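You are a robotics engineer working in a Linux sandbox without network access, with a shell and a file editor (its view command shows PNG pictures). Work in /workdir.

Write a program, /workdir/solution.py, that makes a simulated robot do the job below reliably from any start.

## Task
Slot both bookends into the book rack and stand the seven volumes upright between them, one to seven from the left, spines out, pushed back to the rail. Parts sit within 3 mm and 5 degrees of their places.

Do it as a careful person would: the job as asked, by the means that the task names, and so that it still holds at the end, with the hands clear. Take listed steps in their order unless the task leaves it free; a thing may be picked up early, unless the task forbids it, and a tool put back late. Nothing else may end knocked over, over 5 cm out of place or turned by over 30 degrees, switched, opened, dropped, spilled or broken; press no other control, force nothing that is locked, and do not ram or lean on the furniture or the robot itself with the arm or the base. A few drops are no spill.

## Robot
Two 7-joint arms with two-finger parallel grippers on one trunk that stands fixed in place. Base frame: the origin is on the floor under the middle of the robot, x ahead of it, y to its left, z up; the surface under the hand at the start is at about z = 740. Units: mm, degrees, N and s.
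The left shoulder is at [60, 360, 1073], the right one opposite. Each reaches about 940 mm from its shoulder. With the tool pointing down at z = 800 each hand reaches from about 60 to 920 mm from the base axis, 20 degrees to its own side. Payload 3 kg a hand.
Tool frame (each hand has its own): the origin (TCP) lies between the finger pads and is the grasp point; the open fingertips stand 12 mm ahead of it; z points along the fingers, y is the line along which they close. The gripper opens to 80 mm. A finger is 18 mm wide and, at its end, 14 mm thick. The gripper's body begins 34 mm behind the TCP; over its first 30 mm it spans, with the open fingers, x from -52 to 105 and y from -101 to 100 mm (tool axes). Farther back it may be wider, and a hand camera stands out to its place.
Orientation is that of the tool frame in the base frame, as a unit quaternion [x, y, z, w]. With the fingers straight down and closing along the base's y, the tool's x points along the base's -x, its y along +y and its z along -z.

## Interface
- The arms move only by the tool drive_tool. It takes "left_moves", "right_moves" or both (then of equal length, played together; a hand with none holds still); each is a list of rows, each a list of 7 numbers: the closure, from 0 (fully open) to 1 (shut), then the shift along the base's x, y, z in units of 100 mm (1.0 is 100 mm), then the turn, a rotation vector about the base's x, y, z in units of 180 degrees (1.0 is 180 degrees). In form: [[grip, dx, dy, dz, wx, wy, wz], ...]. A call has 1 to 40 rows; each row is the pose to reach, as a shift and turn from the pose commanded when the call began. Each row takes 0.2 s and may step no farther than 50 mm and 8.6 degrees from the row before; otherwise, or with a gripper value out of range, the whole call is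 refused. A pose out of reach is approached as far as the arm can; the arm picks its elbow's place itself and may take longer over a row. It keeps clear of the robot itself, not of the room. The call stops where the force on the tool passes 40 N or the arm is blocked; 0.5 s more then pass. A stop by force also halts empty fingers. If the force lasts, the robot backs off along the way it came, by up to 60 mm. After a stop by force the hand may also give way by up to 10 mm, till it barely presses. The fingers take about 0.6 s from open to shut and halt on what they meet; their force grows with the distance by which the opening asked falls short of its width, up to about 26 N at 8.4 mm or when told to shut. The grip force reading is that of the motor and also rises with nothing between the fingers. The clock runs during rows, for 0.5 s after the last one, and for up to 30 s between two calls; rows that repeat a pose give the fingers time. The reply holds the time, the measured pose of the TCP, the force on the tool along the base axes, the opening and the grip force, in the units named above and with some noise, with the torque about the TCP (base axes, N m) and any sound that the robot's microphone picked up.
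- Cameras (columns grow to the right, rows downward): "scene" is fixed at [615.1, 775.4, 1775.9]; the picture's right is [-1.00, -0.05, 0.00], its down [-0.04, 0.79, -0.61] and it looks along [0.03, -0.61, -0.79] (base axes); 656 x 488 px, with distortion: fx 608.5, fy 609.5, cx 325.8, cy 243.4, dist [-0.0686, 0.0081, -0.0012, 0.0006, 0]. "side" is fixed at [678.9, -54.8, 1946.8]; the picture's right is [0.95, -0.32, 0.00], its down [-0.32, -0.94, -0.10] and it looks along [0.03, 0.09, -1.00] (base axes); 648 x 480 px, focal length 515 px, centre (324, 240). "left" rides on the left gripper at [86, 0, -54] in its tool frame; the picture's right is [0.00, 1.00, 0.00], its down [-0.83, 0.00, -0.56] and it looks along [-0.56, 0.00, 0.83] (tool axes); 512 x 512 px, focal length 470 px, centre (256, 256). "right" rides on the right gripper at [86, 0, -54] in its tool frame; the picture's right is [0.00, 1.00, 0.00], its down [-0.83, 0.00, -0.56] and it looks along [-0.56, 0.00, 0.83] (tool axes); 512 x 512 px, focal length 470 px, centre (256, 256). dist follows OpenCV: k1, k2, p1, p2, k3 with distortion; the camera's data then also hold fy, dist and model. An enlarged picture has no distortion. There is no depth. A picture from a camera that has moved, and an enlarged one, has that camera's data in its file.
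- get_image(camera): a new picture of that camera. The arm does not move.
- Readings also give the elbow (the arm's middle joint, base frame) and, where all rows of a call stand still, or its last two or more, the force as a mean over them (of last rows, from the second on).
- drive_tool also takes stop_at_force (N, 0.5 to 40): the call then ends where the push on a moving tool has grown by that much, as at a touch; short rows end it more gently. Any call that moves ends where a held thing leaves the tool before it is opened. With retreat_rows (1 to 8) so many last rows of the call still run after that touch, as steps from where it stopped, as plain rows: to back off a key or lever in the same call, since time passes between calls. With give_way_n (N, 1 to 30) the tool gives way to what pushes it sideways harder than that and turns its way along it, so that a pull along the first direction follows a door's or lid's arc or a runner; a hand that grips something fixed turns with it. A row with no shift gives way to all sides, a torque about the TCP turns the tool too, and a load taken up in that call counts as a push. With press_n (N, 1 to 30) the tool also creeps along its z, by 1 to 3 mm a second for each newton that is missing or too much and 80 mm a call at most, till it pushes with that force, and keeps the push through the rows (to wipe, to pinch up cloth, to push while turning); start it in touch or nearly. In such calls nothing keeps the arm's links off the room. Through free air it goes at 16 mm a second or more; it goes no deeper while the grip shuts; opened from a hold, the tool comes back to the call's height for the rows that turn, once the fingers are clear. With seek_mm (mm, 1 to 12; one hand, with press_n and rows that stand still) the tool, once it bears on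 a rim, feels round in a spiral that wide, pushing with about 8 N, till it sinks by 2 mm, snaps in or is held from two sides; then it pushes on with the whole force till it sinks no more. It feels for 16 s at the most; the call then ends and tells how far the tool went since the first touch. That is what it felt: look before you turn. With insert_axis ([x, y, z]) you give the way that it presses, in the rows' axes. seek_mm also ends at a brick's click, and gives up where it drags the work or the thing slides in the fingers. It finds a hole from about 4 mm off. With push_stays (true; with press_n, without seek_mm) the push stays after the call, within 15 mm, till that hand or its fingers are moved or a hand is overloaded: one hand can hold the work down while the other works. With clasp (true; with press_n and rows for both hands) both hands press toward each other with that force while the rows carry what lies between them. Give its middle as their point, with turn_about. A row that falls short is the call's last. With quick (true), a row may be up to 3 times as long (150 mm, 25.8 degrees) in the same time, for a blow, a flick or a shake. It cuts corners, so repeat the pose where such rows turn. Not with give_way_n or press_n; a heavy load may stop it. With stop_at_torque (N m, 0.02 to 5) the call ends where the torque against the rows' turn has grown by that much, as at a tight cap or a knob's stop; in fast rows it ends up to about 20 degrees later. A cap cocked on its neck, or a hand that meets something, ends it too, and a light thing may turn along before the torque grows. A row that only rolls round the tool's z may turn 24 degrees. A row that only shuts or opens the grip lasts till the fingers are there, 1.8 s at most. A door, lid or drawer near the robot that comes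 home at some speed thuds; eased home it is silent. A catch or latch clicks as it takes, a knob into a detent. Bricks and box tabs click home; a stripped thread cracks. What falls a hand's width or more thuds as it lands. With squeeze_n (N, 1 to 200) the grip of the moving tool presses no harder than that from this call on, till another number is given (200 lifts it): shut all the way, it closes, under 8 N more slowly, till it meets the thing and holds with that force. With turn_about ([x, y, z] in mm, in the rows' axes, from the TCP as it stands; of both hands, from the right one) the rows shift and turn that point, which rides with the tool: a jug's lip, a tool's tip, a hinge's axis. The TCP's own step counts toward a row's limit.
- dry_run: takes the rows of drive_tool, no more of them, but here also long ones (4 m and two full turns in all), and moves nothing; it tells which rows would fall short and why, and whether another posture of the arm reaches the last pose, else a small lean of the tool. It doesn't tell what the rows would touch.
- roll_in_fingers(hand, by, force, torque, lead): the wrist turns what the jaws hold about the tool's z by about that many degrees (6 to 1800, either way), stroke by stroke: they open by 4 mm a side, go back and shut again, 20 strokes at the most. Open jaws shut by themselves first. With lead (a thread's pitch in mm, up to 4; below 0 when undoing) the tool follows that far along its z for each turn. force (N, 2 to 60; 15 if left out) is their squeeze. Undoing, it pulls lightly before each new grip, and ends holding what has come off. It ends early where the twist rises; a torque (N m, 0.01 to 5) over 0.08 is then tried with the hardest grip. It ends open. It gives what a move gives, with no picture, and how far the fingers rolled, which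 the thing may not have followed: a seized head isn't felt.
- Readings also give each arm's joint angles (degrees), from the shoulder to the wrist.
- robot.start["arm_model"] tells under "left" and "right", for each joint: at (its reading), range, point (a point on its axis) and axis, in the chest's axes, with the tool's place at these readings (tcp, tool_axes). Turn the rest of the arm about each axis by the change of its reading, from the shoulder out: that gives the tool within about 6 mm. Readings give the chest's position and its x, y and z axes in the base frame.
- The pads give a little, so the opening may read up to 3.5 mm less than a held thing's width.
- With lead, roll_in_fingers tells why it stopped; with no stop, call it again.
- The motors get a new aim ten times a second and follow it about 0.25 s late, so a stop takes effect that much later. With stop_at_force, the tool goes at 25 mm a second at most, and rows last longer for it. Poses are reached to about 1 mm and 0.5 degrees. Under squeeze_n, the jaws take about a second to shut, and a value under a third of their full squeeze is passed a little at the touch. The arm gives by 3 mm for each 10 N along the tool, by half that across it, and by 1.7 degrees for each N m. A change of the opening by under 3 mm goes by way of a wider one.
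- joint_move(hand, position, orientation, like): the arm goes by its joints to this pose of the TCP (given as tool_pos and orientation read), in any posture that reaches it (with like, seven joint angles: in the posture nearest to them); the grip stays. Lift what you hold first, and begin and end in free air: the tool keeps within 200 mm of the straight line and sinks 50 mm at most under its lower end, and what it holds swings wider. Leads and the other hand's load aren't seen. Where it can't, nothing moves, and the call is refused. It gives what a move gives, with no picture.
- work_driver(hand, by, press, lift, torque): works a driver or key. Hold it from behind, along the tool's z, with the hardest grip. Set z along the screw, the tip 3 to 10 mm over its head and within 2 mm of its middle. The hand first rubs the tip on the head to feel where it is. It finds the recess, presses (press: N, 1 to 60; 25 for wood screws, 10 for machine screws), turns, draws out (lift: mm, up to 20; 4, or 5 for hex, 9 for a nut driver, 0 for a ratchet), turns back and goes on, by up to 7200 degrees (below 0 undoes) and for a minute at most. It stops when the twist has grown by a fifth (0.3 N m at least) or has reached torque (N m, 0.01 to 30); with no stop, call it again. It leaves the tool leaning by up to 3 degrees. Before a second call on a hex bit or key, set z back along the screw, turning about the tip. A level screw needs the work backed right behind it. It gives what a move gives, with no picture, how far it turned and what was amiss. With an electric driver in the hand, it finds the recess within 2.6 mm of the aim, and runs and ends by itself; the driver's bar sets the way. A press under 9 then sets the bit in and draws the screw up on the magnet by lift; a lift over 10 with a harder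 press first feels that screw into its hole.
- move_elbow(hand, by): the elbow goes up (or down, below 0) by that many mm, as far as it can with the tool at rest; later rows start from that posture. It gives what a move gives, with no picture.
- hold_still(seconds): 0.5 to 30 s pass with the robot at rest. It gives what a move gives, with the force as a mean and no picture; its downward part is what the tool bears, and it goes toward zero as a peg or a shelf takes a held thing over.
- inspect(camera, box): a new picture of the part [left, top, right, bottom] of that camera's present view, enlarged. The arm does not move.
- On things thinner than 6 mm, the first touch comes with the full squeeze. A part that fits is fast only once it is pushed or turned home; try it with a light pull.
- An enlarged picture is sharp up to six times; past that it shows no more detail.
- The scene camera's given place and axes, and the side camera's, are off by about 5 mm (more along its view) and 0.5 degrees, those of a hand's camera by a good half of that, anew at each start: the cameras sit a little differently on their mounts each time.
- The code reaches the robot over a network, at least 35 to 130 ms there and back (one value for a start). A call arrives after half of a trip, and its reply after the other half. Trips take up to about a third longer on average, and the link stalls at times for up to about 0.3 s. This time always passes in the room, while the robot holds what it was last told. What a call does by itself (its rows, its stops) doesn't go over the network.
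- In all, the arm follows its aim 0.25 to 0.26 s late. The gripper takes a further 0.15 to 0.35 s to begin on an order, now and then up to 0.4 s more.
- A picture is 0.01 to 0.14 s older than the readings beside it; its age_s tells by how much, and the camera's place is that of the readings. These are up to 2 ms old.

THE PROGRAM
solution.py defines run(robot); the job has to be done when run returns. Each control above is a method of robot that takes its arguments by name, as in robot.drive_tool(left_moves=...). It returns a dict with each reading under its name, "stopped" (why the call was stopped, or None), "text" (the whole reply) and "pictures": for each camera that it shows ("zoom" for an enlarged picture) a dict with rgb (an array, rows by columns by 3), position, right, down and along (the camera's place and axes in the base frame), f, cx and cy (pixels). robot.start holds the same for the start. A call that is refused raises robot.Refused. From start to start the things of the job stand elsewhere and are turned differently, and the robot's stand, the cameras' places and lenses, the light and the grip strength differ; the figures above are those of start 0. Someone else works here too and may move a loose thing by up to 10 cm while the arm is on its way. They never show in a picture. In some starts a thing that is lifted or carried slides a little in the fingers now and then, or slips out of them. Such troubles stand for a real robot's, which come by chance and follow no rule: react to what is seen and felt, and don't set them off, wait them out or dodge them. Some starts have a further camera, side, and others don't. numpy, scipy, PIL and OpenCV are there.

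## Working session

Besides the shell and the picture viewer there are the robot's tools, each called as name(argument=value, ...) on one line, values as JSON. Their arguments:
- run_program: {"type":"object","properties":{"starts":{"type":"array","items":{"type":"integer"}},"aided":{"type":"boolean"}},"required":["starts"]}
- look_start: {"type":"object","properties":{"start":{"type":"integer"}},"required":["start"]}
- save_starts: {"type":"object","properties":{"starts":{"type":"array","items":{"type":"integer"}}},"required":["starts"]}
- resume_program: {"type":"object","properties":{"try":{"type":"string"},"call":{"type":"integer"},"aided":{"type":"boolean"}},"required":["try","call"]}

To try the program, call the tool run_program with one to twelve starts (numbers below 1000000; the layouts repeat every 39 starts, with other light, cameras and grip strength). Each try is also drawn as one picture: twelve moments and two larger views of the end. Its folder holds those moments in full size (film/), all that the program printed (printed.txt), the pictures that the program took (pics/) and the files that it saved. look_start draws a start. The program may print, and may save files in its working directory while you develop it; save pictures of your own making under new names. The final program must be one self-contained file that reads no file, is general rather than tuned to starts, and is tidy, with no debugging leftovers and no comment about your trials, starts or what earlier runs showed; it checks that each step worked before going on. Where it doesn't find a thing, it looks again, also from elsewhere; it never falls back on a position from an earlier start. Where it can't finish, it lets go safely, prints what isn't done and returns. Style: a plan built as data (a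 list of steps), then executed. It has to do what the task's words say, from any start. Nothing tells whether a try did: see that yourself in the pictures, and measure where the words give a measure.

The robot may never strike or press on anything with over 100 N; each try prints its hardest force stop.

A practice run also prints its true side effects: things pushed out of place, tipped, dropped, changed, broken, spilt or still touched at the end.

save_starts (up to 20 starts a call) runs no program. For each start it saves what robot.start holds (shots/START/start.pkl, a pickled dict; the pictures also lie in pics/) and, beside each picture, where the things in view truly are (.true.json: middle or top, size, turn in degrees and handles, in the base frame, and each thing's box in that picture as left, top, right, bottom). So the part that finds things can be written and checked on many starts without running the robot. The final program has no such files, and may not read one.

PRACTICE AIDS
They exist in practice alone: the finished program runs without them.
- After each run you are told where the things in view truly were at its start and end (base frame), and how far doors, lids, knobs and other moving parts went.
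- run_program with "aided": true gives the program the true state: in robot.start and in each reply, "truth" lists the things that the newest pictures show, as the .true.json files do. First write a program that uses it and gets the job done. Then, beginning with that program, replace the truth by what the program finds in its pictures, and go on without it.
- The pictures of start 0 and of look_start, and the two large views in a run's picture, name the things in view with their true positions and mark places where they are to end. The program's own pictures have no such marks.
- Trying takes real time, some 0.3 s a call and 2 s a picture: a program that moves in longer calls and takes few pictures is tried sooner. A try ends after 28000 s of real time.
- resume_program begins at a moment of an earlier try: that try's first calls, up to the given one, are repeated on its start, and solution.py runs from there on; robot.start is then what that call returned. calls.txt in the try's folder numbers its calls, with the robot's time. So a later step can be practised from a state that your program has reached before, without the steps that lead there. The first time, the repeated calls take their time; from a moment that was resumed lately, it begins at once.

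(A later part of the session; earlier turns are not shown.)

View /workdir/dev/last_views_036.png

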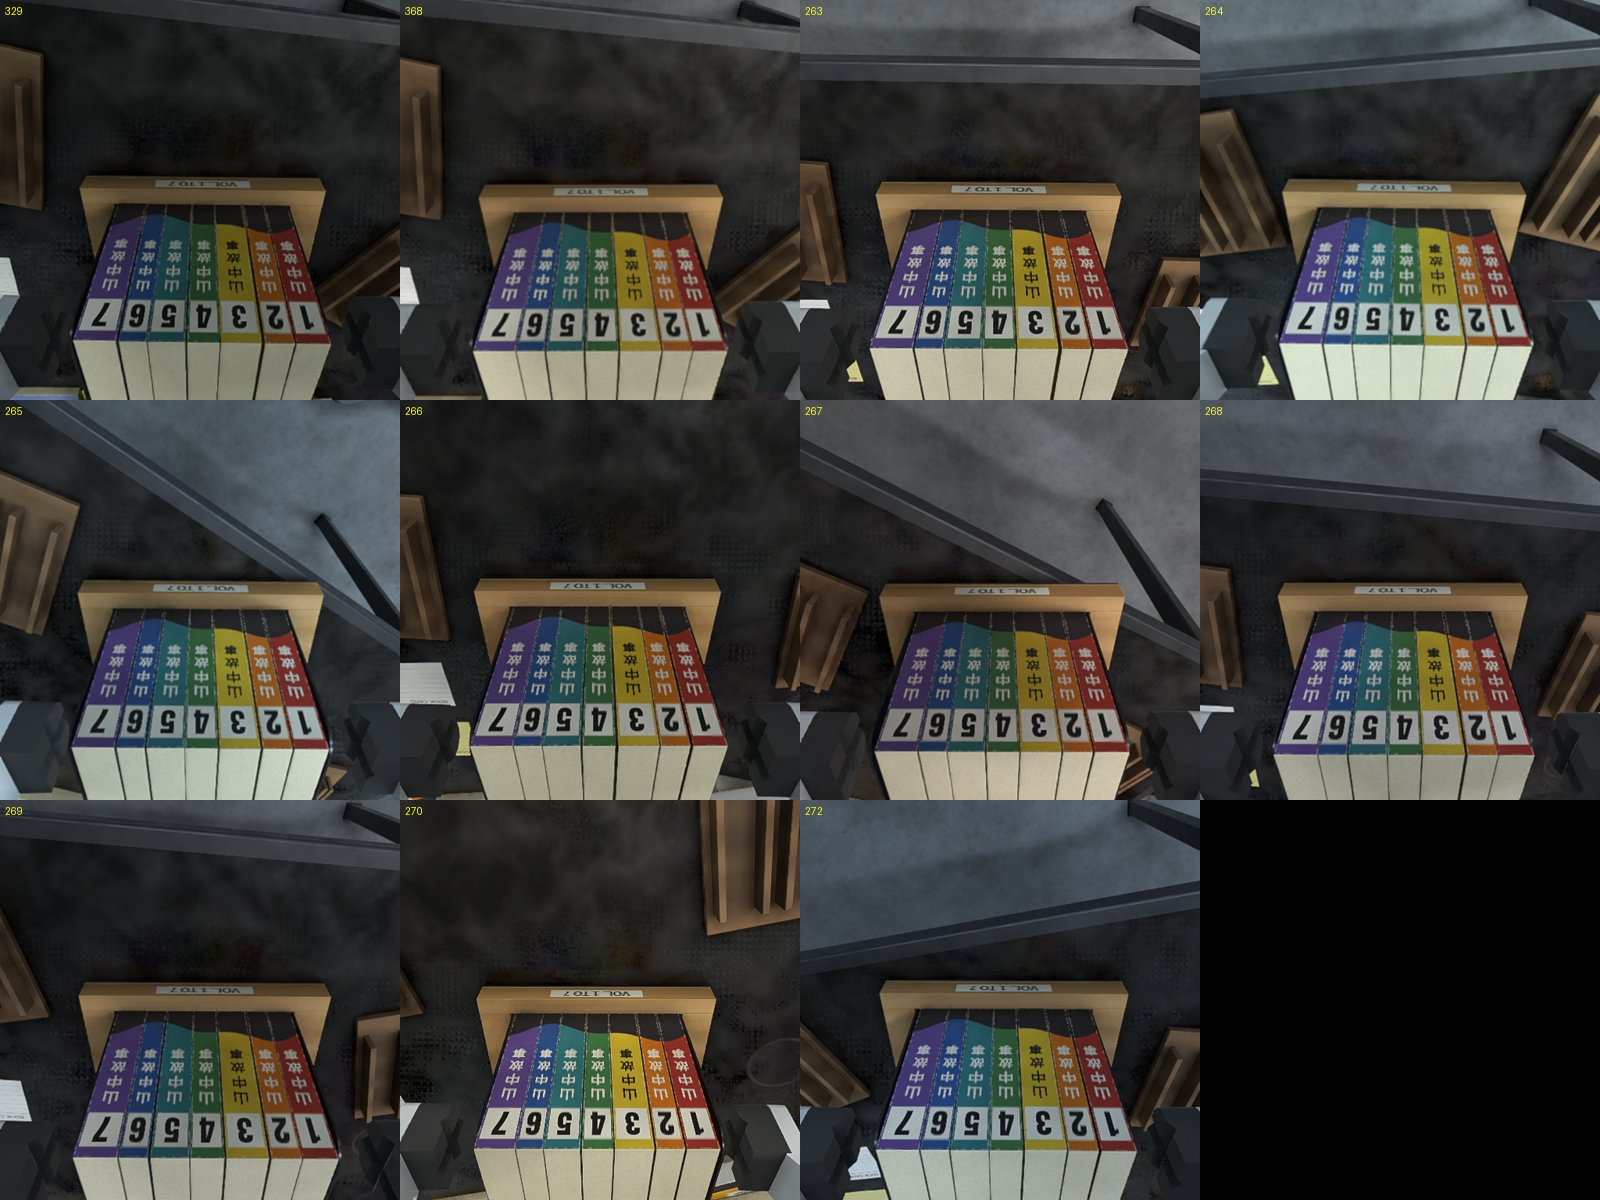

